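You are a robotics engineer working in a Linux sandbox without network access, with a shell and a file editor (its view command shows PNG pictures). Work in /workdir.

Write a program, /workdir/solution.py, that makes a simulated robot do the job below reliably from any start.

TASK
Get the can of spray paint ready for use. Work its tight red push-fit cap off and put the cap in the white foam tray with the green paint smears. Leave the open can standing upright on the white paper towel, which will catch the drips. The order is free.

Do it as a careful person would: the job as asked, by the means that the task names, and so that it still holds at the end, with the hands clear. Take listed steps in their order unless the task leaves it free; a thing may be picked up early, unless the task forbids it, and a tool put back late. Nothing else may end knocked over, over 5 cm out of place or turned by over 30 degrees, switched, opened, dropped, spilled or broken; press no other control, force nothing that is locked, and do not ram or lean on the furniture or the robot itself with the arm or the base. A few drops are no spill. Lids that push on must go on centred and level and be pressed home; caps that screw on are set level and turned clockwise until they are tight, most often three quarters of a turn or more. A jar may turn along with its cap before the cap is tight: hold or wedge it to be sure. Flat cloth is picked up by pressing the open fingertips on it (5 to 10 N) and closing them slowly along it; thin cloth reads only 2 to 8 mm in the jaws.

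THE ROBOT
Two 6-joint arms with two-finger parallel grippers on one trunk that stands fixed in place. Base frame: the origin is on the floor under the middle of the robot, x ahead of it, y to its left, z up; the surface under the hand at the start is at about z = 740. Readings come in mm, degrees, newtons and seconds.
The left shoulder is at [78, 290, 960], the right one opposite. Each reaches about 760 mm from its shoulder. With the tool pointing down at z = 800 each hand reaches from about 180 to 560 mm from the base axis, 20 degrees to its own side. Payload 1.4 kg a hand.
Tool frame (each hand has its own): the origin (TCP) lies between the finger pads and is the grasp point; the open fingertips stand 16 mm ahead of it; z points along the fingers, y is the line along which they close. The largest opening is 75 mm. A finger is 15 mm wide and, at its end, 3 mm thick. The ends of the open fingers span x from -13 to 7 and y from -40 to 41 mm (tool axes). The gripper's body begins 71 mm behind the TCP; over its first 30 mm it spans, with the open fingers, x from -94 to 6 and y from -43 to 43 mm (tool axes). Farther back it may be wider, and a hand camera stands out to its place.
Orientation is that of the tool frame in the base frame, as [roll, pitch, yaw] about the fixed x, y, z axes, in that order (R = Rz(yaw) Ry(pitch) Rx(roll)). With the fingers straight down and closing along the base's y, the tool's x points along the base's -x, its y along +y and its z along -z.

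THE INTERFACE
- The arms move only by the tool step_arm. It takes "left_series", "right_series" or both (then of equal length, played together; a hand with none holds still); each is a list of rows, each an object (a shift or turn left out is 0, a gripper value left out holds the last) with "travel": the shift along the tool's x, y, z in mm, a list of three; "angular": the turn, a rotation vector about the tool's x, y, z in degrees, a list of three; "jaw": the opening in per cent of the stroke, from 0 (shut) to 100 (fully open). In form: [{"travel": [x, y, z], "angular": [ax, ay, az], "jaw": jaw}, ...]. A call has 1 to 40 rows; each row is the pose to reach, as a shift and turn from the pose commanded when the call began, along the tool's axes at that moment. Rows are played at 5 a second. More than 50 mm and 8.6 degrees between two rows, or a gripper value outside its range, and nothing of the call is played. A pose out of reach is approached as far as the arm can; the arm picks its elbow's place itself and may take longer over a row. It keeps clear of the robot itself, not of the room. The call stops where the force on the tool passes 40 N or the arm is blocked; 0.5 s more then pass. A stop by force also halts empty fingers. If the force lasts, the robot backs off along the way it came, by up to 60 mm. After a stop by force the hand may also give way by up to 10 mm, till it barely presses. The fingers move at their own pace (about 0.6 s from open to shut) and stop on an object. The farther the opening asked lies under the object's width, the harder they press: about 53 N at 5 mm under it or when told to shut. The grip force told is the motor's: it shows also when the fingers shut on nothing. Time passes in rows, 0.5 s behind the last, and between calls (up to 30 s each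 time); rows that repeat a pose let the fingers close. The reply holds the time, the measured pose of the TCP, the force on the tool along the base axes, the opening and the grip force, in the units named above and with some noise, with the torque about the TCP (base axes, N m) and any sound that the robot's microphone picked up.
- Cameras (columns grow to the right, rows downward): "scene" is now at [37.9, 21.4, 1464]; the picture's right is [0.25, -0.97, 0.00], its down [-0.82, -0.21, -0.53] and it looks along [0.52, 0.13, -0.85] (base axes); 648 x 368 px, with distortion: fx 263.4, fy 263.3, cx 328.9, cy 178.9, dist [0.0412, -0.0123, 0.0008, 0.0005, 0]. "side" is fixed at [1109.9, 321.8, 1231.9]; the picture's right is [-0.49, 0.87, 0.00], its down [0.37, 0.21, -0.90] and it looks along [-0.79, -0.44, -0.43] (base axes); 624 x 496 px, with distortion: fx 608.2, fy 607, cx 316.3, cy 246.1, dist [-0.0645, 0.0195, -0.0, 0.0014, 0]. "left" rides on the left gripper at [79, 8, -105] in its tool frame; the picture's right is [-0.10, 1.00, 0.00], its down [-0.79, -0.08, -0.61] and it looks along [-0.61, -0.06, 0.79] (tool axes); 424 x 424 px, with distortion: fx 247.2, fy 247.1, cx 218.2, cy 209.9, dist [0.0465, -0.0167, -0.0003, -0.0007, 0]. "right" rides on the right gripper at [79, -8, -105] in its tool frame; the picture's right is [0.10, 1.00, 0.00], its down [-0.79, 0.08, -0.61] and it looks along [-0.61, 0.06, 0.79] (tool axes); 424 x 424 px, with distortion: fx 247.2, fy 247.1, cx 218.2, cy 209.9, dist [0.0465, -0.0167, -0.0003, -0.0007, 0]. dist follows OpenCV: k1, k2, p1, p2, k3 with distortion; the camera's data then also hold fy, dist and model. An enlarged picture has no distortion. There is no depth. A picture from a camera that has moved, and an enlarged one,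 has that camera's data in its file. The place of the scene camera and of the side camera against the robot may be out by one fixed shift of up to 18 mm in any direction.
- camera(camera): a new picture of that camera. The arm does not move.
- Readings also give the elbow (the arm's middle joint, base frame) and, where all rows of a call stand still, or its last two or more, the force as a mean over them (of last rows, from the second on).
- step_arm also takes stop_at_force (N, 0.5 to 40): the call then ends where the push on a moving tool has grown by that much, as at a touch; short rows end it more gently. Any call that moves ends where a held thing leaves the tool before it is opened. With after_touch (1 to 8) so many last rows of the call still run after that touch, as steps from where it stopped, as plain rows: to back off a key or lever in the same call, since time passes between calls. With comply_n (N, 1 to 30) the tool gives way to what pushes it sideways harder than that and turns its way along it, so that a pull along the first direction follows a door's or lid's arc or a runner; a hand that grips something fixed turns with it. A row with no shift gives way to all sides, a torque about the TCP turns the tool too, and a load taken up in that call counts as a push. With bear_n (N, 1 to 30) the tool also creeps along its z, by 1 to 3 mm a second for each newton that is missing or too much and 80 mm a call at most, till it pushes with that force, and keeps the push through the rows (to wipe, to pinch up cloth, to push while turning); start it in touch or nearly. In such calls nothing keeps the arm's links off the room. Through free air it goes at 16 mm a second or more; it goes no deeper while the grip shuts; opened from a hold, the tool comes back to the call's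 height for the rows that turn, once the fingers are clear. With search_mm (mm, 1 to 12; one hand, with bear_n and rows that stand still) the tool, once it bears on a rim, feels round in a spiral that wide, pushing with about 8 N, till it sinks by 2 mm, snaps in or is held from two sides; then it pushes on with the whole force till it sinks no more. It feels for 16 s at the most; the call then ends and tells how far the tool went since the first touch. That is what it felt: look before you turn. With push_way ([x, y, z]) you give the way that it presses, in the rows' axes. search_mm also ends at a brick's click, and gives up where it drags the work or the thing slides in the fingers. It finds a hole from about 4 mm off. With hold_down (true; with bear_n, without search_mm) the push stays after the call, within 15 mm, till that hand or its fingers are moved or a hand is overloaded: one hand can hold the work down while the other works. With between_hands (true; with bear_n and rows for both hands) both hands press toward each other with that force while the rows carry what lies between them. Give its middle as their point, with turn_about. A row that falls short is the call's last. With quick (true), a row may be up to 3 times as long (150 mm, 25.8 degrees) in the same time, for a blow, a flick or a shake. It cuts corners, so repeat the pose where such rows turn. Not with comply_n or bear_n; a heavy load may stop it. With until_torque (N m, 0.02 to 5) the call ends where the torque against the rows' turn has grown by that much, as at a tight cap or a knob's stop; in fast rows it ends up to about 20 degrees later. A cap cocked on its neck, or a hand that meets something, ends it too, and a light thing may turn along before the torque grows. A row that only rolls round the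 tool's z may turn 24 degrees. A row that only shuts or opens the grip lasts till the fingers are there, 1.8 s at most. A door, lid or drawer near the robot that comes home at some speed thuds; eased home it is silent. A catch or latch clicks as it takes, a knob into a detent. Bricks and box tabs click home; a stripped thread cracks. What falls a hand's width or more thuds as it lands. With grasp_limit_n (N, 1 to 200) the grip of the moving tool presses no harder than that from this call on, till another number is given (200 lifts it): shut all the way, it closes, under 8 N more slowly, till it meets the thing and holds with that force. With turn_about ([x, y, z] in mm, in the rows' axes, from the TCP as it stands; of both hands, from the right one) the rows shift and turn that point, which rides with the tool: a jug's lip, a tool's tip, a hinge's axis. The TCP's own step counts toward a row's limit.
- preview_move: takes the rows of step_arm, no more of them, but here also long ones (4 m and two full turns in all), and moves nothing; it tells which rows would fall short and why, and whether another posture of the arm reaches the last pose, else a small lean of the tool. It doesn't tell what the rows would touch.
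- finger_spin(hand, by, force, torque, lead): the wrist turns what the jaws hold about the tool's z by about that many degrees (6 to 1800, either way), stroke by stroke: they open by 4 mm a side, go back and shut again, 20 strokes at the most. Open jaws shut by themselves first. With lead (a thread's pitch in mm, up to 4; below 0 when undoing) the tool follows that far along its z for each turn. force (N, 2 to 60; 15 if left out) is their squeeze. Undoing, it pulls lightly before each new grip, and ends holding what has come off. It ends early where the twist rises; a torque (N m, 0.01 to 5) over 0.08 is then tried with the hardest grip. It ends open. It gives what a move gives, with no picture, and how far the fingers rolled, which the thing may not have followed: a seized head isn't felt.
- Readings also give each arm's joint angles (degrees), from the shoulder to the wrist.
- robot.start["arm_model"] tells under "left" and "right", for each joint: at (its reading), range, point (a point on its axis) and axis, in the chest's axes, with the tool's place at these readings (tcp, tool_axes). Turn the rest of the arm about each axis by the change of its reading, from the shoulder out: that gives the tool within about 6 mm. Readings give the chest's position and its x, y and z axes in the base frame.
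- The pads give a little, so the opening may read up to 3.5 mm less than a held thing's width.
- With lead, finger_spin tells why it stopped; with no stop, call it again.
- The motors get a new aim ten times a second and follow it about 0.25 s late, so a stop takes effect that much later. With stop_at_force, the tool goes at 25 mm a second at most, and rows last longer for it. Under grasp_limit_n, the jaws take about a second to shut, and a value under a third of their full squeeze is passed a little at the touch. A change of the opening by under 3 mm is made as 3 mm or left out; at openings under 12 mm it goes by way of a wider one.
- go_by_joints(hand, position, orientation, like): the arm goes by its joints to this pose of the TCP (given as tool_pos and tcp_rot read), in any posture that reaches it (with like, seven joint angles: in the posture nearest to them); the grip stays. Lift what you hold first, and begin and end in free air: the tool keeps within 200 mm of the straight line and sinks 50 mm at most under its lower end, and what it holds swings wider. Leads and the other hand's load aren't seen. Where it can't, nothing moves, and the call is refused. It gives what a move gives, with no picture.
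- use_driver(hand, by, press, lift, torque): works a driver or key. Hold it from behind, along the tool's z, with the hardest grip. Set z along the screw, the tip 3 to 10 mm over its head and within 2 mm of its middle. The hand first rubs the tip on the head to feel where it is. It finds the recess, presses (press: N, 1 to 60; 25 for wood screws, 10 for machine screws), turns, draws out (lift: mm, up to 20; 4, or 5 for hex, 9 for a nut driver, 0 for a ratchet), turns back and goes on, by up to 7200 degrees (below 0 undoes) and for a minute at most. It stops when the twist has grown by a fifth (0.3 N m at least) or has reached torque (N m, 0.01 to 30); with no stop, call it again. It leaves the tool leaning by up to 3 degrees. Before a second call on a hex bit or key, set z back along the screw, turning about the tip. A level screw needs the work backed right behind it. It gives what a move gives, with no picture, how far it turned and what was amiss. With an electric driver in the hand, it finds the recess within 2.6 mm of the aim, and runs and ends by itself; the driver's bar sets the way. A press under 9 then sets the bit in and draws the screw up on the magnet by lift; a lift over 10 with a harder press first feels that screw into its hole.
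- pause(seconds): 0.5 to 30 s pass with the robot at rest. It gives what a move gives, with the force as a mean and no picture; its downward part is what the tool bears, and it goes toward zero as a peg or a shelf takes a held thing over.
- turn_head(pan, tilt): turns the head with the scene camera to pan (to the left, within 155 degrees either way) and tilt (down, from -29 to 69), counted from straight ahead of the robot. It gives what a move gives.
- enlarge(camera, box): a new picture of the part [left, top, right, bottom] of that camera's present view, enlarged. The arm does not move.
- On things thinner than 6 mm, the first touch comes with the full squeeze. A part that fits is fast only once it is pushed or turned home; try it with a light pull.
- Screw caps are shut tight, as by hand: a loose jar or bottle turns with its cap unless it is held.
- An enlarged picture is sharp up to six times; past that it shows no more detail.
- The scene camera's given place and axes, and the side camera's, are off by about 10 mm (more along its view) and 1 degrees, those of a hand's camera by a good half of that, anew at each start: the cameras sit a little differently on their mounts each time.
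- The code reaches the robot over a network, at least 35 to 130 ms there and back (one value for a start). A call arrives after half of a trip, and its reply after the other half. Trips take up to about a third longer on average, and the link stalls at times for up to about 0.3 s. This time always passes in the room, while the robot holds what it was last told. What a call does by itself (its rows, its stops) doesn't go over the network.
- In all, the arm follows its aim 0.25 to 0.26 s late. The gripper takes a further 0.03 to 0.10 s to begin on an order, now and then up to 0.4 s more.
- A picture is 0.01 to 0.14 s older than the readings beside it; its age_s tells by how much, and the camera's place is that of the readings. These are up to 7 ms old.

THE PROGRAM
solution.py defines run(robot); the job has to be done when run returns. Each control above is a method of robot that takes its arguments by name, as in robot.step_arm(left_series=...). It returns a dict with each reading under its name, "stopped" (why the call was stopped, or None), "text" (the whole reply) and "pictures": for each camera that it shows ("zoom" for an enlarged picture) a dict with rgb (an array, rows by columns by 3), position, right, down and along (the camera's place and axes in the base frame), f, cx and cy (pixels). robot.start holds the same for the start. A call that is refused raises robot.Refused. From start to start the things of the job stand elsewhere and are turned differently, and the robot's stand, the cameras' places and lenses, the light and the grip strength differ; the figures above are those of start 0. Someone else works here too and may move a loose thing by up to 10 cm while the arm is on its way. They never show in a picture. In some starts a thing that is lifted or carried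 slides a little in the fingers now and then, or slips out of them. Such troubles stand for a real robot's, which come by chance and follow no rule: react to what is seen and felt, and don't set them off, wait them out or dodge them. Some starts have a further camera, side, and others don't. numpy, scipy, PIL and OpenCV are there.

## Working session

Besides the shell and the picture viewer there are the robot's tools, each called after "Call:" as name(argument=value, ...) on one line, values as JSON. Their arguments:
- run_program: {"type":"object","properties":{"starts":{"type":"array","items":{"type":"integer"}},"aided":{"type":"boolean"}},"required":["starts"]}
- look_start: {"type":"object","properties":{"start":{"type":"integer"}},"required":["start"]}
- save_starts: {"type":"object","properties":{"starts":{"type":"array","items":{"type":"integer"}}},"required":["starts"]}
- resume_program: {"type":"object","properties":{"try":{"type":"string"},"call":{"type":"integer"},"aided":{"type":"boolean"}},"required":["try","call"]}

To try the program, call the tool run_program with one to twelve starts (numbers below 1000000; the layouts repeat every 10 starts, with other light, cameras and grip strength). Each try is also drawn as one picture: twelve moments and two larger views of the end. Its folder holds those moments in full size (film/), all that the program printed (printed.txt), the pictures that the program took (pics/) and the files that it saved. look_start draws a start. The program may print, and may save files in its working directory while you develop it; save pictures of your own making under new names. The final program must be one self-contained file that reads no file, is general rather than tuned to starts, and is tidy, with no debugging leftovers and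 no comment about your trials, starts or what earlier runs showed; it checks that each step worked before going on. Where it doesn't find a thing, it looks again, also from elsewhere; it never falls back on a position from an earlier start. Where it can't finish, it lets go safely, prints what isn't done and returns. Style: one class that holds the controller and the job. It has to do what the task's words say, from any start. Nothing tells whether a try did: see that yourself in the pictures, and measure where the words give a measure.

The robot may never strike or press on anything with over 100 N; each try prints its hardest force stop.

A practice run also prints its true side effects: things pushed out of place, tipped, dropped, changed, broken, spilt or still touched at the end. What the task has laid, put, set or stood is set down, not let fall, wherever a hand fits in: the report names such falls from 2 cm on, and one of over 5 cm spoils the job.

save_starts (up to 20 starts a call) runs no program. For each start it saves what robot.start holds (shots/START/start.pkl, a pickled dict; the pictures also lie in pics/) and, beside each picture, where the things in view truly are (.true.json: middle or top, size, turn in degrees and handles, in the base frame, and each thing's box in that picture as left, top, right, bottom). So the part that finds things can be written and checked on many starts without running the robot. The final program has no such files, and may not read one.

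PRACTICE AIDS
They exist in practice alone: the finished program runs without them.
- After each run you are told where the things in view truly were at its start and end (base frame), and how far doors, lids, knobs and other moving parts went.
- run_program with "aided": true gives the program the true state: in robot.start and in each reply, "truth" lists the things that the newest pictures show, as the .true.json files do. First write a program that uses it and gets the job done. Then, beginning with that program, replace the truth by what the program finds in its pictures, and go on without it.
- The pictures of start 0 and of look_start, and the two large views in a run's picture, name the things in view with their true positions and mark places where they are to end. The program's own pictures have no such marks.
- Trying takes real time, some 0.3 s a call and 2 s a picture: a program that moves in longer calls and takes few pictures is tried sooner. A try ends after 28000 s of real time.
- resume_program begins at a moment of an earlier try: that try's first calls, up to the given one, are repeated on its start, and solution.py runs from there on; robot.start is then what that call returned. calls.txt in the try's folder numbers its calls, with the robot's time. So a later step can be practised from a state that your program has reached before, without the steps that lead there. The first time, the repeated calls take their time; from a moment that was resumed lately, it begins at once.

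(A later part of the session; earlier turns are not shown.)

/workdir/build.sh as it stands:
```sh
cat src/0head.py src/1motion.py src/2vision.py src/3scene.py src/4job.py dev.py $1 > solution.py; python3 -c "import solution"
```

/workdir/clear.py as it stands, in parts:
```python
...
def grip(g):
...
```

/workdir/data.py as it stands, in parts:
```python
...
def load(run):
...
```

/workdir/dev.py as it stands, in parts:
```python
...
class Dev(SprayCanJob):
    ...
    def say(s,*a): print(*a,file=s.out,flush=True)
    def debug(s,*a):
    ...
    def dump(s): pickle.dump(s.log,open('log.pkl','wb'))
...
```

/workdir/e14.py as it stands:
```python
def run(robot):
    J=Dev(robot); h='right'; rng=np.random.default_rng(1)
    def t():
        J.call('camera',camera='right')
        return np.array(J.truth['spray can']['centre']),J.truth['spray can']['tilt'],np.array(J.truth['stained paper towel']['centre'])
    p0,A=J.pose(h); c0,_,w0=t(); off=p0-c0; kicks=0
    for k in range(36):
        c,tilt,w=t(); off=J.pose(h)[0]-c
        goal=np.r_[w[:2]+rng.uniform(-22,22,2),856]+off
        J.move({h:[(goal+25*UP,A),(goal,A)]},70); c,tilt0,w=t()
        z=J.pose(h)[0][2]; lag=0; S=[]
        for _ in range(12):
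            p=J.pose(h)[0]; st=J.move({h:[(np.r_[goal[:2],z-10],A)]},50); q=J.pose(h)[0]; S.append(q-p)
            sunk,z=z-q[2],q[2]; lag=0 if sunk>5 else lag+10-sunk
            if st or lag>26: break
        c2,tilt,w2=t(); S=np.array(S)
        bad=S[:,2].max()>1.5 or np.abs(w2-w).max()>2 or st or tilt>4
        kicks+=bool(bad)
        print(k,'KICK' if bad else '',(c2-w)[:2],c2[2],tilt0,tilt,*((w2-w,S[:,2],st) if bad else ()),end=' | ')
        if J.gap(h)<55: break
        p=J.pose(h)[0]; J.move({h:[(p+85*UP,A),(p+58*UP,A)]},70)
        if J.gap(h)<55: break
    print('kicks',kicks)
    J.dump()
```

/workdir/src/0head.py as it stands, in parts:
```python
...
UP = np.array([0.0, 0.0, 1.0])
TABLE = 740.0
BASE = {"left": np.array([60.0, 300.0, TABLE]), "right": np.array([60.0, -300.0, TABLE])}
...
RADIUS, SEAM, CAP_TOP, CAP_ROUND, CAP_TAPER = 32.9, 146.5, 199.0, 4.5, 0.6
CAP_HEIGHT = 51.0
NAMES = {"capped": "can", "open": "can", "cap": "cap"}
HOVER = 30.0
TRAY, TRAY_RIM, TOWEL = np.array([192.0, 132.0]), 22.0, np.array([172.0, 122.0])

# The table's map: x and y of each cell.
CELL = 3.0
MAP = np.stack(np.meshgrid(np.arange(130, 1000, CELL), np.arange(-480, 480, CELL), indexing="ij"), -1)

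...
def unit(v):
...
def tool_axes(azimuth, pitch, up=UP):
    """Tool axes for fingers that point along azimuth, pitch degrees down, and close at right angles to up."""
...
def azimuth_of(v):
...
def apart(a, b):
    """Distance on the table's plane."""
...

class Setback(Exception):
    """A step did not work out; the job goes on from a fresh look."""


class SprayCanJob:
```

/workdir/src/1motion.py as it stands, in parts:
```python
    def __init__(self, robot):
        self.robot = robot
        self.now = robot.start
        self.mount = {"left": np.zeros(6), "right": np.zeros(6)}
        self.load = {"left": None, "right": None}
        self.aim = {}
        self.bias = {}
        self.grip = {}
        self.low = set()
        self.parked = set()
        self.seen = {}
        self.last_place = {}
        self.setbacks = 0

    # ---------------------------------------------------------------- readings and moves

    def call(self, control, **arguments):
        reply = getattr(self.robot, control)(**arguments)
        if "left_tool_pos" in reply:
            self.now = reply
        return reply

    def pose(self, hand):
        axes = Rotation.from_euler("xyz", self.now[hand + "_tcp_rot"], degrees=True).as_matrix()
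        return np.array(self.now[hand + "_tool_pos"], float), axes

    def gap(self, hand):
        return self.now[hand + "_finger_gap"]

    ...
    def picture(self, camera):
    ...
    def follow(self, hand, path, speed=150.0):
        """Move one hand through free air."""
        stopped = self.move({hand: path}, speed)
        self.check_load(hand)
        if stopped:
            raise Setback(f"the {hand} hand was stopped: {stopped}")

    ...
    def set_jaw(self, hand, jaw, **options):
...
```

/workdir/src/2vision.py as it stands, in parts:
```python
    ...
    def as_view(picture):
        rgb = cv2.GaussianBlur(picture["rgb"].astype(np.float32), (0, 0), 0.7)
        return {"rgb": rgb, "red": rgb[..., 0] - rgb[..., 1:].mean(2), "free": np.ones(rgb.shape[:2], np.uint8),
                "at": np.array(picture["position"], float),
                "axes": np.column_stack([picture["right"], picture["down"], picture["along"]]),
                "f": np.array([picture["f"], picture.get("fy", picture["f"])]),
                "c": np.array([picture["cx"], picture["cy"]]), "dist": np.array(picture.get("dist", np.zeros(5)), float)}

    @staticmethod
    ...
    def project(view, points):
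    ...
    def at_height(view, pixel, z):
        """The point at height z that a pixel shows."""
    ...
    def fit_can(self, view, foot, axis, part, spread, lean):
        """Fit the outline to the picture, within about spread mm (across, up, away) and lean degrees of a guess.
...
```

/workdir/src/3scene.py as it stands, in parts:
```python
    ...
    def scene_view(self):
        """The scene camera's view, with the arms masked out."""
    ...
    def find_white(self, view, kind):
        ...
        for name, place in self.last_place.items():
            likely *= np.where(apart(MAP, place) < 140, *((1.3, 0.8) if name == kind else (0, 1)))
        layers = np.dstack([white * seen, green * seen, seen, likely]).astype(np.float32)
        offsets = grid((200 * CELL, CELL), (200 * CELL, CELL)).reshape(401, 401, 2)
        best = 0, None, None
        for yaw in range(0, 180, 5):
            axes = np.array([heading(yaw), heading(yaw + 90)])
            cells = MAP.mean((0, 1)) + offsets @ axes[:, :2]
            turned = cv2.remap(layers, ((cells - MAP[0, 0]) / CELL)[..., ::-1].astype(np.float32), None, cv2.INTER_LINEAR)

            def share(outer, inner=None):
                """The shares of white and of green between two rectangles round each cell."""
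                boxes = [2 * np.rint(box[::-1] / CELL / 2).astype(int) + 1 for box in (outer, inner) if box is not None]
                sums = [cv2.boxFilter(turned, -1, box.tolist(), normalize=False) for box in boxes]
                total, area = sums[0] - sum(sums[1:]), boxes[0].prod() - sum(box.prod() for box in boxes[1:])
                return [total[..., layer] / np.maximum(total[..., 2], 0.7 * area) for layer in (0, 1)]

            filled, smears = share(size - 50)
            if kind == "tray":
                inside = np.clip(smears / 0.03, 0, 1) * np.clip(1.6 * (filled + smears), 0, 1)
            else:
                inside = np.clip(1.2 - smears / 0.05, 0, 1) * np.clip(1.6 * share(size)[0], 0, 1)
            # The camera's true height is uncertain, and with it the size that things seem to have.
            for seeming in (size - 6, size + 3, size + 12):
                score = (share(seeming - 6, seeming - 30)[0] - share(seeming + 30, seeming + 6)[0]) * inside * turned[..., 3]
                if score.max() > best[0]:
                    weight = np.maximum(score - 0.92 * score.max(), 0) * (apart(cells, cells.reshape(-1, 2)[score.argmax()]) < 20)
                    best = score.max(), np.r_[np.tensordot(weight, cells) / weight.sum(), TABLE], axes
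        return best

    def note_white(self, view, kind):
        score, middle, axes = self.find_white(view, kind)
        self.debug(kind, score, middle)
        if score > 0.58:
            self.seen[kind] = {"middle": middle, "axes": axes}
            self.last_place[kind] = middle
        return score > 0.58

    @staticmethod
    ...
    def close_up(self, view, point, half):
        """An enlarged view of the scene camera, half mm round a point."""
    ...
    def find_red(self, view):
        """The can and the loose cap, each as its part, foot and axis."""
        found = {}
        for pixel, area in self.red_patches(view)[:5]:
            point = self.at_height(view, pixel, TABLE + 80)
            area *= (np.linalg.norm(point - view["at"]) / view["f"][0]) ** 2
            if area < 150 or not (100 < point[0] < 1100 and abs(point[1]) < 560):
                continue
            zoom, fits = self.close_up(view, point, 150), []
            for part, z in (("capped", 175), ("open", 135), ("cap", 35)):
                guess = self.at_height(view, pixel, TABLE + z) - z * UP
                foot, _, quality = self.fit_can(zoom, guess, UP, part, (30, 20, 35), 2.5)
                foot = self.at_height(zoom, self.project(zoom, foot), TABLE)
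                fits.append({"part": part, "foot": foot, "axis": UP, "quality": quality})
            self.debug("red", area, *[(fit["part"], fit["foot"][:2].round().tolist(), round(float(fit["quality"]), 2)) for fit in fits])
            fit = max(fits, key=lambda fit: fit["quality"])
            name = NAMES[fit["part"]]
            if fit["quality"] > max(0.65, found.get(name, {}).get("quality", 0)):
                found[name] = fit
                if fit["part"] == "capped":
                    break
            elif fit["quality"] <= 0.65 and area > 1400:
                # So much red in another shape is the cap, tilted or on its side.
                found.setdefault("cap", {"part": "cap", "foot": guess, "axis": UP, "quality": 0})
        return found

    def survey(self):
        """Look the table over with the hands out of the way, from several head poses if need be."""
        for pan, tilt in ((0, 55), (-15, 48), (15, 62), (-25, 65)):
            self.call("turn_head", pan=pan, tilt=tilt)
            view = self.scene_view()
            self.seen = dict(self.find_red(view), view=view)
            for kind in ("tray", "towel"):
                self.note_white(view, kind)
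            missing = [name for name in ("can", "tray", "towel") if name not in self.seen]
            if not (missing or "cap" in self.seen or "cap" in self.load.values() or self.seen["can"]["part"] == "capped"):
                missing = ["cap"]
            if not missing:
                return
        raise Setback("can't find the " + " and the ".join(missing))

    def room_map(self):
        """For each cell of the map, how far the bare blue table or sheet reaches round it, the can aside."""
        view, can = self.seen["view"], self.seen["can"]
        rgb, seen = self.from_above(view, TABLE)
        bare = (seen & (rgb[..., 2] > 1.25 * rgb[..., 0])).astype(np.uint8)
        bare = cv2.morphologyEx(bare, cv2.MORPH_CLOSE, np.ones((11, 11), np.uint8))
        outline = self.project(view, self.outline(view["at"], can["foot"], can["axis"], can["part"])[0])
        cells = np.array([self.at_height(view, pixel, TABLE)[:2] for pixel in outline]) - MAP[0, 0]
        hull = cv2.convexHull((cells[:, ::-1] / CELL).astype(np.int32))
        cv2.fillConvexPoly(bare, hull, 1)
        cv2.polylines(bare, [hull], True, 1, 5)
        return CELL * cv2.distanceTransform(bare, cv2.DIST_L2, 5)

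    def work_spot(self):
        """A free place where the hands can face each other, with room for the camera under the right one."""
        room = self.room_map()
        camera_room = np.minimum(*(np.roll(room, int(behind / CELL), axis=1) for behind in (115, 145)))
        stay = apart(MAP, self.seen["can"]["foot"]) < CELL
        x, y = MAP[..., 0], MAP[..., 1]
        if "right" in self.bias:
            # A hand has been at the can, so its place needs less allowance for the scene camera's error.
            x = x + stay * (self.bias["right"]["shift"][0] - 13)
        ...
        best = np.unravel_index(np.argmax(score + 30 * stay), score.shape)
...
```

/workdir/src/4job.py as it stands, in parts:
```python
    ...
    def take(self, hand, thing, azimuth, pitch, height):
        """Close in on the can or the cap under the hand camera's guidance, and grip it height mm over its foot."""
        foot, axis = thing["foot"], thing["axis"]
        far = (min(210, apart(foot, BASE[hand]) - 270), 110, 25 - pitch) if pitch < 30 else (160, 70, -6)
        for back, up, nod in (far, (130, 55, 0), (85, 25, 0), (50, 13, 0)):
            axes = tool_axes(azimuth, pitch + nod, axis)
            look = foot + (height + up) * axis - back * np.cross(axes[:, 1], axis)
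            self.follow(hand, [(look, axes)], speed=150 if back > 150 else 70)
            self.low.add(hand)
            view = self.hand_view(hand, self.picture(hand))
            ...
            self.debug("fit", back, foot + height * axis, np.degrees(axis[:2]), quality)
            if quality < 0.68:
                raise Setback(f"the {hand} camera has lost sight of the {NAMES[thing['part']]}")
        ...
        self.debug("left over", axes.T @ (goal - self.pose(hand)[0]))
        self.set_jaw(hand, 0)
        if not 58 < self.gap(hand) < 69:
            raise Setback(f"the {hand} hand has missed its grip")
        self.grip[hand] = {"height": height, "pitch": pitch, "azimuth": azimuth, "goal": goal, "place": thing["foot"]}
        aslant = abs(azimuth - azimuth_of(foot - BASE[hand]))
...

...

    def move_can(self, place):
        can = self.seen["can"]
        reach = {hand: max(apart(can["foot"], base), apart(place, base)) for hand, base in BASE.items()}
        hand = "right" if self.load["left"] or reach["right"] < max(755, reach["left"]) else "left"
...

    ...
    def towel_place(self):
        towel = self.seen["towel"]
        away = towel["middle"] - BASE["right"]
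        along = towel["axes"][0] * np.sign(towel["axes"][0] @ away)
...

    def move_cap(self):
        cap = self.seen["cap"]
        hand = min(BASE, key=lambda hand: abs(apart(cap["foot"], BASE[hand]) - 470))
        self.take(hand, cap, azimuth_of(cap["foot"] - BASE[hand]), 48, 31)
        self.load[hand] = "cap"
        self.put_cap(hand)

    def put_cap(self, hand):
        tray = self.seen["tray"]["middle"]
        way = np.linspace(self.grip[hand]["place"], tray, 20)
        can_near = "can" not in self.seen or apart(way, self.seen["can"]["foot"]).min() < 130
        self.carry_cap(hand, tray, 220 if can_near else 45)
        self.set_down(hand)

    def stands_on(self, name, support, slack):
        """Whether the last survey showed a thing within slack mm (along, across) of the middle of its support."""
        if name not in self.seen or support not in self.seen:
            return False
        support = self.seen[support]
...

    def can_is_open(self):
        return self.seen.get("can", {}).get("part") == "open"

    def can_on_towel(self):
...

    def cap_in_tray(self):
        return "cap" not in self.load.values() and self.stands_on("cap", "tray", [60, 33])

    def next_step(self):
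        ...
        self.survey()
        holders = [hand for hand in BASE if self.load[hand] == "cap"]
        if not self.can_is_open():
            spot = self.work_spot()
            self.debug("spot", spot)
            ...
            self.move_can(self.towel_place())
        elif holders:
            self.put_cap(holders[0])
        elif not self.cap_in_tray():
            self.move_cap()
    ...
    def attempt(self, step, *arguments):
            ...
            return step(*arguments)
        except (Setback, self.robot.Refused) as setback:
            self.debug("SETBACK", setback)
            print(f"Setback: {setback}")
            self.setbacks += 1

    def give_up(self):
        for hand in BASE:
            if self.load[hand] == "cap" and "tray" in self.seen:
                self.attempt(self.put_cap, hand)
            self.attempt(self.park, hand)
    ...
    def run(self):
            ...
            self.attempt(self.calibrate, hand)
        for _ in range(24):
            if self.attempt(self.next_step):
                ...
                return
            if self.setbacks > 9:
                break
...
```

```bash
cd /workdir; cat src/0head.py src/1motion.py src/2vision.py src/3scene.py src/4job.py > main.py; cat > ed1.py <<'EOF'
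F='main.py'; s=open(F).read()
def sub(a, b, n=1):
    global s
    assert s.count(a)>=1, a
    if n==1: assert s.count(a)==1, (a,s.count(a))
    s=s.replace(a,b)
sub('''class Setback(Exception):
    """A step did not work out; the job goes on from a fresh look."""


class SprayCanJob:
    def __init__(self, robot):
        self.robot = robot
        self.now = robot.start
        self.mount = {"left": np.zeros(6), "right": np.zeros(6)}
        self.load = {"left": None, "right": None}
        self.aim = {}
        self.bias = {}
        self.grip = {}
        self.low = set()
        self.parked = set()
        self.seen = {}
        self.last_place = {}
        self.setbacks = 0
''','''class SprayCanJob:
    """Looks the table over, does the step that is due, and looks again.
    A step that does not work out raises RuntimeError, and the job goes on from a fresh look."""

    def __init__(self, robot):
        self.robot = robot
        self.now = robot.start  # the newest readings
        self.mount = {hand: np.zeros(6) for hand in BASE}  # how each hand camera is off its given place
        self.load = {hand: None for hand in BASE}  # what each hand bears
        self.aim = {}  # each hand's commanded axes
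        self.bias = {}  # how each arm's readings differ from the scene camera and from the plumb line
        self.grip = {}  # how each hand holds its thing, and where it is taking it
        self.low = set()  # hands that are down among the things
        self.parked = set()  # hands that are out of the scene camera's way
        self.seen = {}  # what the last survey found
        self.last_place = {}  # where the tray and the towel were last seen
        self.setbacks = 0  # since the last good grip
''')
sub('raise Setback(','raise RuntimeError(',n=0)
sub('''                "c": np.array([picture["cx"], picture["cy"]]), "dist": np.array(picture.get("dist", np.zeros(5)), float)}''',
'''                "c": np.array([picture["cx"], picture["cy"]]),
                "dist": np.array(picture.get("dist", np.zeros(5)), float)}''')
sub('''            turned = cv2.remap(layers, ((cells - MAP[0, 0]) / CELL)[..., ::-1].astype(np.float32), None, cv2.INTER_LINEAR)
''','''            indices = ((cells - MAP[0, 0]) / CELL)[..., ::-1].astype(np.float32)
            turned = cv2.remap(layers, indices, None, cv2.INTER_LINEAR)
''')
sub('''                boxes = [2 * np.rint(box[::-1] / CELL / 2).astype(int) + 1 for box in (outer, inner) if box is not None]
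''','''                boxes = [box for box in (outer, inner) if box is not None]
                boxes = [2 * np.rint(box[::-1] / CELL / 2).astype(int) + 1 for box in boxes]
''')
sub('''                score = (share(seeming - 6, seeming - 30)[0] - share(seeming + 30, seeming + 6)[0]) * inside * turned[..., 3]
                if score.max() > best[0]:
                    weight = np.maximum(score - 0.92 * score.max(), 0) * (apart(cells, cells.reshape(-1, 2)[score.argmax()]) < 20)
''','''                border = share(seeming - 6, seeming - 30)[0] - share(seeming + 30, seeming + 6)[0]
                score = border * inside * turned[..., 3]
                if score.max() > best[0]:
                    near_peak = apart(cells, cells.reshape(-1, 2)[score.argmax()]) < 20
                    weight = np.maximum(score - 0.92 * score.max(), 0) * near_peak
''')
sub('''            self.last_place[kind] = middle
        return score > 0.58
''','''            self.last_place[kind] = middle
''')
sub('''                fits.append({"part": part, "foot": foot, "axis": UP, "quality": quality})''','''                fits.append({"part": part, "foot": foot, "axis": UP, "quality": quality, "view": view})''')
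sub('''        for pan, tilt in ((0, 55), (-15, 48), (15, 62), (-25, 65)):
            self.call("turn_head", pan=pan, tilt=tilt)
            view = self.scene_view()
            self.seen = dict(self.find_red(view), view=view)
            for kind in ("tray", "towel"):
                self.note_white(view, kind)
            missing = [name for name in ("can", "tray", "towel") if name not in self.seen]
            if not (missing or "cap" in self.seen or "cap" in self.load.values() or self.seen["can"]["part"] == "capped"):
                missing = ["cap"]
            if not missing:
                return
        raise RuntimeError("can't find the " + " and the ".join(missing))
''','''        self.seen = {}
        for pan, tilt in ((0, 55), (-15, 48), (15, 62), (-25, 65)):
            self.call("turn_head", pan=pan, tilt=tilt)
            view = self.scene_view()
            self.seen.update(self.find_red(view))
            for kind in ("tray", "towel"):
                self.note_white(view, kind)
            if self.sees("can", "tray", "towel") and (self.sees("cap") or self.cap_holder() or not self.can_is_open()):
                return

    def sees(self, *names):
        return all(name in self.seen for name in names)

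    def found(self, name):
        if not self.sees(name):
            raise RuntimeError(f"can't find the {name}")
        return self.seen[name]
''')
sub('''        view, can = self.seen["view"], self.seen["can"]
''','''        can = self.found("can")
        view = can["view"]
''')
sub('''apart(MAP, self.seen["can"]["foot"]) < CELL''','''apart(MAP, self.found("can")["foot"]) < CELL''')
sub('''        far = (min(210, apart(foot, BASE[hand]) - 270), 110, 25 - pitch) if pitch < 30 else (160, 70, -6)
''','''        far = (210, 110, 25 - pitch) if pitch < 30 else (160, 70, -6)
''')
sub('''            self.follow(hand, [(look, axes)], speed=150 if back > 150 else 70)
''','''            out = (look - BASE[hand]) * [1, 1, 0]
            look += max(270 - np.linalg.norm(out), 0) * unit(out)
            self.follow(hand, [(look, axes)], speed=150 if back > 150 else 70)
''')
sub('quality < 0.68','quality < 0.64')
sub('''        self.set_jaw(hand, 0)
        if not 58 < self.gap(hand) < 69:
            raise RuntimeError(f"the {hand} hand has missed its grip")
''','''        # A loose cap is thin and gives in a hard grip.
        loose = thing["part"] == "cap"
        self.set_jaw(hand, 0, grasp_limit_n=20 if loose else 200)
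        if not (50 if loose else 58) < self.gap(hand) < 69:
            raise RuntimeError(f"the {hand} hand has missed its grip")
        self.setbacks = 0
''')
sub('''    def move_can(self, place):
        can = self.seen["can"]
''','''    def move_can(self, place):
        can = self.found("can")
''')
sub('''        can = self.seen["can"]
        self.take("right", can, 90, 14, 100)''','''        can = self.found("can")
        self.take("right", can, 90, 14, 100)''')
sub('''        towel = self.seen["towel"]
''','''        """The towel's middle, or a little nearer where that is at the end of the right arm's reach."""
        towel = self.found("towel")
''')
sub('''        cap = self.seen["cap"]
        hand = min(BASE, key=lambda hand: abs(apart(cap["foot"], BASE[hand]) - 470))
        self.take(hand, cap, azimuth_of(cap["foot"] - BASE[hand]), 48, 31)
''','''        cap, tray = self.found("cap"), self.found("tray")["middle"]
        reach = {hand: apart(cap["foot"], base) for hand, base in BASE.items()}
        hand = min(BASE, key=lambda hand: abs(reach[hand] - 520) + max(330 - apart(tray, BASE[hand]), 0))
        pitch = np.interp(reach[hand], [350, 450, 630, 680], [65, 48, 48, 40])
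        self.take(hand, cap, azimuth_of(cap["foot"] - BASE[hand]), pitch, 31)
''')
sub('''        tray = self.seen["tray"]["middle"]
        way = np.linspace(self.grip[hand]["place"], tray, 20)
        can_near = "can" not in self.seen or apart(way, self.seen["can"]["foot"]).min() < 130
''','''        tray = self.found("tray")["middle"]
        way = np.linspace(self.pose(hand)[0], tray, 20)
        can_near = not self.sees("can") or apart(way, self.seen["can"]["foot"]).min() < 130
''')
sub('''        if name not in self.seen or support not in self.seen:
''','''        if not self.sees(name, support):
''')
sub('''        return self.seen.get("can", {}).get("part") == "open"
''','''        return self.sees("can") and self.seen["can"]["part"] == "open"
''')
sub('''    def cap_in_tray(self):
        return "cap" not in self.load.values() and self.stands_on("cap", "tray", [60, 33])
''','''    def cap_holder(self):
        return next((hand for hand in BASE if self.load[hand] == "cap"), None)

    def cap_in_tray(self):
        return not self.cap_holder() and self.stands_on("cap", "tray", [60, 33])
''')
sub('''        holders = [hand for hand in BASE if self.load[hand] == "cap"]
        if not self.can_is_open():
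''','''        holder = self.cap_holder()
        if holder and (self.can_on_towel() or not self.sees("can", "towel")
                       or apart(self.pose(holder)[0], self.seen["can"]["foot"]) < 80):
            self.put_cap(holder)
        elif not (holder or self.can_is_open()):
''')
sub('''        elif holders:
            self.put_cap(holders[0])
''','')
sub('''except (Setback, self.robot.Refused) as setback''','''except (RuntimeError, ValueError, cv2.error, self.robot.Refused) as setback''')
sub('''            self.setbacks += 1

    def give_up(self):
''','''            self.setbacks += 1
            return None

    def give_up(self):
        """Put down what the hands hold, take them clear and tell what is not done."""
''')
sub('''self.load[hand] == "cap" and "tray" in self.seen:''','''self.load[hand] == "cap" and self.sees("tray"):''')
sub('''range(24):''','''range(36):''')
sub('''self.setbacks > 9''','''self.setbacks > 6''')
open(F,'w').write(s.rstrip('\n')+'\n')
EOF
python3 ed1.py
cat > final.sh <<'EOF'
grep -v '^ *self\.debug(' main.py > solution.py
printf '\n\ndef run(robot):\n    SprayCanJob(robot).run()\n' >> solution.py
python3 -c "import solution"; awk 'length>120{print FILENAME": "FNR": "length}' solution.py
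EOF
echo 'cat main.py dev.py $1 > solution.py; python3 -c "import solution"' > build.sh
sh final.sh; python3 smoke.py runs/029_start36 25; python3 smoke.py runs/030_start50 25; grep -n "survey\|red " runs/029_start36/dev.txt | cut -c1-200 | head -30
```

```text
solution.py: 636: 121
undefined attrs: set()
undefined names: set()
played 71 of 143
undefined attrs: set()
undefined names: set()
Setback: the right camera has lost sight of the cap
Setback: the right camera has lost sight of the cap
Setback: the right camera has lost sight of the cap
played 112 of 283
7:5 survey turn_head None [('y can', [434, 119, 830], 0), (' tray', [307, -102, 751], 0), ('towel', [659, -88, 742], None), ('lid', [434, 119, 913], 0)]
8:6 survey/scene_view camera scene [('y can', [434, 119, 830], 0), (' tray', [307, -102, 751], 0), ('towel', [659, -88, 742], None), ('lid', [434, 119, 913], 0)]
9:7 survey/find_red enlarge scene [('y can', [434, 119, 830], 0), (' tray', [307, -102, 751], 0), ('towel', [659, -88, 742], None), ('lid', [434, 119, 913], 0)]
10:   # red 8065.79 ('capped', [448.0, 150.0], 0.87) ('open', [451.0, 151.0], 0.66) ('cap', [518.0, 182.0], 0.36)
55:38 survey turn_head None [('y can', [485, 12, 830], 0), (' tray', [307, -102, 751], 0), ('towel', [659, -88, 742], None)]
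56:39 survey/scene_view camera scene [('y can', [485, 12, 830], 0), (' tray', [307, -102, 751], 0), ('towel', [659, -88, 742], None)]
57:40 survey/find_red enlarge scene [('y can', [485, 12, 830], 0), (' tray', [307, -102, 751], 0), ('towel', [659, -88, 742], None)]
58:   # red 7347.88 ('capped', [505.0, 38.0], 0.85) ('open', [500.0, 38.0], 0.76) ('cap', [640.0, 34.0], 0.37)
132:91 survey turn_head None [('y can', [694, -51, 830], 0), (' tray', [307, -102, 751], 0), ('towel', [655, -84, 742], None), ('lid', [543, 116, 820], 1)]
133:92 survey/scene_view camera scene [('y can', [694, -51, 830], 0), (' tray', [307, -102, 751], 0), ('towel', [655, -84, 742], None), ('lid', [543, 116, 820], 1)]
134:93 survey/find_red enlarge scene [('y can', [694, -51, 830], 0), (' tray', [307, -102, 751], 0), ('towel', [655, -84, 742], None), ('lid', [543, 116, 820], 1)]
135:   # red 873.96 ('capped', [712.0, -25.0], 0.49) ('open', [728.0, -26.0], 0.98) ('cap', [816.0, -38.0], 0.34)
177:122 survey turn_head None [('y can', [656, -80, 830], 0), (' tray', [307, -102, 751], 0), ('towel', [655, -84, 742], None), ('lid', [543, 117, 818], 1)]
178:123 survey/scene_view camera scene [('y can', [656, -80, 830], 0), (' tray', [307, -102, 751], 0), ('towel', [655, -84, 742], None), ('lid', [543, 117, 818], 1)]
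179:124 survey/find_red enlarge scene [('y can', [656, -80, 830], 0), (' tray', [307, -102, 751], 0), ('towel', [655, -84, 742], None), ('lid', [543, 117, 818], 1)]
180:   # red 802.06 ('capped', [661.0, -55.0], 0.5) ('open', [687.0, -58.0], 0.9) ('cap', [768.0, -74.0], 0.26)
200:139 survey turn_head None [('y can', [656, -80, 830], 0), (' tray', [310, -109, 751], 0), ('towel', [655, -84, 742], None), ('lid', [301, -114, 770], 0)]
201:140 survey/scene_view camera scene [('y can', [656, -80, 830], 0), (' tray', [310, -109, 751], 0), ('towel', [655, -84, 742], None), ('lid', [301, -114, 770], 0)]
202:141 survey/find_red enlarge scene [('y can', [656, -80, 830], 0), (' tray', [310, -109, 751], 0), ('towel', [655, -84, 742], None), ('lid', [301, -114, 770], 0)]
203:   # red 2263.46 ('capped', [281.0, -85.0], 0.36) ('open', [282.0, -85.0], 0.63) ('cap', [308.0, -95.0], 0.97)
204:142 survey/find_red enlarge scene [('y can', [656, -80, 830], 0), (' tray', [310, -109, 751], 0), ('towel', [655, -84, 742], None), ('lid', [301, -114, 770], 0)]
205:   # red 769.52 ('capped', [647.0, -53.0], 0.43) ('open', [687.0, -58.0], 0.9) ('cap', [768.0, -74.0], 0.26)
```

```bash
cd /workdir; python3 - <<'EOF'
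import glob,re,numpy as np
R={}
for f in glob.glob('runs/02[5-9]_*/dev.txt')+glob.glob('runs/030_*/dev.txt'):
    for l in open(f):
        m=re.search(r'# red (\S+) (.*)',l)
        if m:
            q=dict((a,float(b)) for a,b in re.findall(r"\('(\w+)', \[[^]]*\], ([\d.]+)\)",m[2]))
            if len(q)<3: continue
            k=max(q,key=q.get); s=sorted(q.values())
            R.setdefault(k if s[-1]>.65 else 'none',[]).append((float(m[1]),s[-1],s[-1]-s[-2],f[5:16]))
for k,v in R.items():
    a=np.array([x[:3] for x in v]); print(k,len(v),'area',np.percentile(a[:,0],[0,5,50,95,100]).round(),'q',np.percentile(a[:,1],[0,5,50]).round(2),'margin',np.percentile(a[:,2],[0,5,50]).round(2))
    print('  ',sorted(v,key=lambda x:x[2])[:5])
EOF
sed -n 636p solution.py
```

```text
capped 41 area [5990. 6020. 6924. 8066. 8798.] q [0.84 0.84 0.89] margin [0.01 0.04 0.11]
   [(7176.58, 0.91, 0.010000000000000009, '029_start40'), (7181.78, 0.91, 0.020000000000000018, '030_start50'), (6962.93, 0.93, 0.040000000000000036, '030_start48'), (7077.46, 0.94, 0.04999999999999993, '030_start49'), (6057.33, 0.85, 0.05999999999999994, '030_start50')]
none 146 area [ 200.  307. 1259. 4787. 4794.] q [0.23 0.26 0.38] margin [0.   0.   0.04]
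   [(780.13, 0.44, 0.0, '030_start51'), (1186.67, 0.41, 0.0, '030_start52'), (1496.58, 0.42, 0.0, '030_start49'), (325.8, 0.26, 0.0, '030_start49'), (1344.44, 0.44, 0.0, '030_start49')]
open 95 area [ 277.  509. 1018. 1338. 6631.] q [0.9  0.91 0.97] margin [0.01 0.29 0.49]
   [(6631.03, 0.91, 0.010000000000000009, '030_start50'), (971.45, 0.98, 0.24, '030_start47'), (1179.93, 0.98, 0.27, '030_start47'), (416.08, 0.9, 0.27, '030_start52'), (852.82, 0.98, 0.28, '029_start35')]
cap 35 area [ 155. 1770. 3280. 3715. 3715.] q [0.68 0.9  0.99] margin [0.22 0.35 0.46]
   [(155.49, 0.68, 0.22000000000000003, '030_start47'), (2263.46, 0.97, 0.33999999999999997, '029_start36'), (2379.89, 0.89, 0.35, '029_start41'), (1866.12, 0.92, 0.39, '029_start45'), (3122.77, 0.93, 0.4, '030_start50')]
        points = np.dstack([-RADIUS * np.cos(angle), RADIUS * np.sin(angle), z]) @ tool_axes(0, self.grip[hand]["pitch"])
```

```bash
cd /workdir; grep -n "# red\|SETBACK\|survey turn" runs/030_start50/dev.txt | cut -c1-170 | head -24; python3 - <<'EOF'
import glob,re,numpy as np
out=[]
for f in sorted(glob.glob('runs/0[123]*_*/dev.txt')):
    for l in open(f):
        m=re.search(r'# red (\S+) (.*)',l)
        if m:
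            q=dict((a,float(b)) for a,b in re.findall(r"\('(\w+)', \[[^]]*\], ([\d.]+)\)",m[2]))
            if len(q)==3: out.append((float(m[1]),q['capped'],q['open'],q['cap'],f[5:16]))
print(len(out))
print('big',sorted([o for o in out if o[0]>3800 and max(o[1:4])>.65])[:12])
print('small w/ high capped',sorted([o for o in out if o[0]<3800],key=lambda o:-o[1])[:6])
print('open big',sorted([o for o in out if o[2]>max(o[1],o[3],.65)])[-6:])
print('cap small',sorted([o for o in out if o[3]>max(o[1],o[2],.6)])[:6])
EOF
```

```text
7:5 survey turn_head None [('y can', [713, 68, 830], 0), (' tray', [387, -101, 751], 0), ('towel', [729, -88, 742], None)]
10:   # red 6631.03 ('capped', [715.0, 74.0], 0.9) ('open', [713.0, 74.0], 0.91) ('cap', [852.0, 87.0], 0.66)
13:8 survey turn_head None [('y can', [713, 68, 830], 0), (' tray', [387, -101, 751], 0), ('towel', [729, -88, 742], None)]
16:   # red 7181.78 ('capped', [717.0, 74.0], 0.91) ('open', [717.0, 74.0], 0.89) ('cap', [895.0, 93.0], 0.38)
67:45 survey turn_head None [('y can', [513, 47, 830], 0), (' tray', [387, -101, 751], 0), ('towel', [729, -88, 742], None)]
70:   # red 6057.33 ('capped', [522.0, 54.0], 0.85) ('open', [512.0, 53.0], 0.79) ('cap', [609.0, 60.0], 0.58)
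143:98 survey turn_head None [('y can', [710, -85, 830], 0), (' tray', [387, -101, 751], 0), ('towel', [729, -88, 741], None), ('lid', [577, 150, 828], 1)]
146:   # red 1125.97 ('capped', [482.0, 120.0], 0.25) ('open', [484.0, 102.0], 0.43) ('cap', [621.0, 171.0], 0.4)
148:   # red 1005.16 ('capped', [653.0, -68.0], 0.35) ('open', [710.0, -79.0], 0.98) ('cap', [823.0, -96.0], 0.4)
155:   # SETBACK the cap has left the left hand
159:108 survey turn_head None [('y can', [710, -85, 830], 0), (' tray', [387, -101, 751], 0), ('towel', [729, -88, 741], None)]
162:   # red 3122.77 ('capped', [368.0, 22.0], 0.29) ('open', [465.0, 16.0], 0.53) ('cap', [466.0, 16.0], 0.93)
164:   # red 1038.0 ('capped', [663.0, -70.0], 0.4) ('open', [710.0, -79.0], 0.98) ('cap', [823.0, -97.0], 0.4)
185:   # SETBACK the left hand has missed its grip
190:127 survey turn_head None [('y can', [710, -85, 830], 0), (' tray', [311, -154, 751], 0), ('towel', [729, -88, 741], None)]
193:   # red 3312.29 ('capped', [368.0, 21.0], 0.29) ('open', [464.0, 15.0], 0.54) ('cap', [465.0, 15.0], 1.0)
195:   # red 1021.11 ('capped', [663.0, -71.0], 0.38) ('open', [710.0, -79.0], 0.97) ('cap', [823.0, -97.0], 0.37)
216:   # SETBACK the left hand has missed its grip
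221:146 survey turn_head None [('y can', [710, -85, 830], 0), (' tray', [311, -154, 751], 0), ('towel', [729, -88, 741], None)]
224:   # red 3343.45 ('capped', [379.0, 17.0], 0.34) ('open', [464.0, 14.0], 0.48) ('cap', [464.0, 14.0], 1.0)
226:   # red 1038.0 ('capped', [653.0, -67.0], 0.39) ('open', [710.0, -79.0], 0.97) ('cap', [824.0, -97.0], 0.36)
247:   # SETBACK the left hand has missed its grip
252:165 survey turn_head None [('y can', [710, -85, 830], 0), (' tray', [311, -154, 751], 0), ('towel', [729, -88, 741], None)]
255:   # red 3279.5 ('capped', [378.0, 19.0], 0.35) ('open', [464.0, 14.0], 0.5) ('cap', [464.0, 14.0], 0.99)
317
big [(5990.2, 0.93, 0.87, 0.53, '029_start38'), (6015.01, 0.85, 0.73, 0.64, '029_start38'), (6020.07, 0.88, 0.78, 0.7, '029_start44'), (6057.33, 0.85, 0.79, 0.58, '030_start50'), (6104.42, 0.86, 0.71, 0.64, '029_start38'), (6104.8, 0.9, 0.82, 0.58, '029_start44'), (6193.64, 0.86, 0.75, 0.6, '029_start45'), (6247.95, 0.88, 0.69, 0.37, '030_start51'), (6381.07, 0.89, 0.7, 0.41, '029_start41'), (6389.52, 0.85, 0.66, 0.38, '029_start40'), (6404.86, 0.89, 0.74, 0.4, '029_start42'), (6411.05, 0.86, 0.71, 0.41, '030_start52')]
small w/ high capped [(852.82, 0.63, 0.98, 0.7, '029_start35'), (749.18, 0.62, 0.94, 0.62, '029_start35'), (1179.93, 0.62, 0.98, 0.71, '030_start47'), (626.24, 0.62, 0.98, 0.33, '030_start52'), (1148.51, 0.6, 0.96, 0.55, '030_start47'), (849.34, 0.58, 0.98, 0.66, '029_start35')]
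open big [(1334.27, 0.4, 0.98, 0.58, '030_start47'), (1346.67, 0.4, 0.95, 0.56, '030_start47'), (1359.34, 0.4, 0.96, 0.55, '030_start47'), (1410.05, 0.41, 0.98, 0.55, '030_start47'), (1410.66, 0.41, 0.95, 0.55, '030_start47'), (6631.03, 0.9, 0.91, 0.66, '030_start50')]
cap small [(155.49, 0.46, 0.36, 0.68, '030_start47'), (1546.76, 0.25, 0.52, 0.96, '029_start38'), (1866.12, 0.29, 0.53, 0.92, '029_start45'), (2052.47, 0.29, 0.48, 0.9, '029_start35'), (2055.3, 0.28, 0.49, 0.9, '029_start44'), (2249.91, 0.29, 0.48, 0.99, '029_start46')]
```

```bash
cd /workdir; cat > ed2.py <<'EOF'
exec(open('ed1.py').read().split("sub('''class Setback")[0])
sub('''NAMES = {"capped": "can", "open": "can", "cap": "cap"}
HOVER = 30.0
TRAY, TRAY_RIM, TOWEL = np.array([192.0, 132.0]), 22.0, np.array([172.0, 122.0])
''','''NAMES = {"capped": "can", "open": "can", "cap": "cap"}
# The red that each shows to the scene camera: the height of its middle, and its least and greatest area in mm2.
REDS = {"capped": (175, 3500, np.inf), "open": (135, 150, 5200), "cap": (35, 500, np.inf)}
TRAY, TRAY_RIM, TOWEL = np.array([192.0, 132.0]), 22.0, np.array([172.0, 122.0])
# How far over the table the can is carried.
HOVER = 30.0
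''')
a=s.index('''            if area < 150 or not (100 <''')
b=s.index('''        return found

    def survey''')
s=s[:a]+'''            parts = [part for part, (_, least, most) in REDS.items() if least < area < most]
            if not (parts and 100 < point[0] < 1100 and abs(point[1]) < 560):
                continue
            zoom, fits = self.close_up(view, point, 150), []
            guess = {part: self.at_height(view, pixel, TABLE + z) - z * UP for part, (z, _, _) in REDS.items()}
            for part in parts:
                foot, _, quality = self.fit_can(zoom, guess[part], UP, part, (30, 20, 35), 2.5)
                foot = self.at_height(zoom, self.project(zoom, foot), TABLE)
                fits.append({"part": part, "foot": foot, "axis": UP, "quality": quality, "view": view})
            self.debug("red", area, *[(fit["part"], fit["foot"][:2].round().tolist(), round(float(fit["quality"]), 2)) for fit in fits])
            fit = max(fits, key=lambda fit: fit["quality"])
            name = NAMES[fit["part"]]
            if fit["quality"] > max(0.65, found.get(name, {}).get("quality", 0)):
                found[name] = fit
                if fit["part"] == "capped":
                    break
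            elif fit["quality"] <= 0.65 and area > 1400:
                # So much red in another shape is the cap, tilted or on its side.
                found.setdefault("cap", {"part": "cap", "foot": guess["cap"], "axis": UP, "quality": 0})
'''+s[b:]
sub('''        points = np.dstack([-RADIUS * np.cos(angle), RADIUS * np.sin(angle), z]) @ tool_axes(0, self.grip[hand]["pitch"])
''','''        points = np.dstack([-RADIUS * np.cos(angle), RADIUS * np.sin(angle), z])
        points = points @ tool_axes(0, self.grip[hand]["pitch"])
''')
open(F,'w').write(s)
EOF
python3 ed2.py; sh final.sh; python3 smoke.py runs/029_start36 25; cat > e15.py <<'EOF'

class Drop(Dev):
    done=False
    def carry_cap(s,hand,place,clear=45):
        can=[t for t in s.log[0][1]['truth'] if t['name']=='spray can'][0]['centre']
        mode={564:'side',607:'side',713:'way',553:'side2'}.get(int(round(can[0])),'none')
        to_tray='tray' in s.seen and apart(place,s.seen['tray']['middle'])<1
        if not s.done and to_tray and mode!='none':
            s.done=True; place={'way':(place+s.grip[hand]['place'])/2,'side':place+[70,150,0],'side2':place+[150,40,0]}[mode]
        super().carry_cap(hand,place,clear)
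def run(robot):
    J=Drop(robot)
    try: J.run()
    except Exception: J.say(traceback.format_exc()); raise
    finally: J.dump()
EOF
sh build.sh e15.py; python3 smoke.py runs/029_start36 25
```

```text
undefined attrs: set()
undefined names: set()
played 71 of 143
undefined attrs: set()
undefined names: set()
played 71 of 143
```

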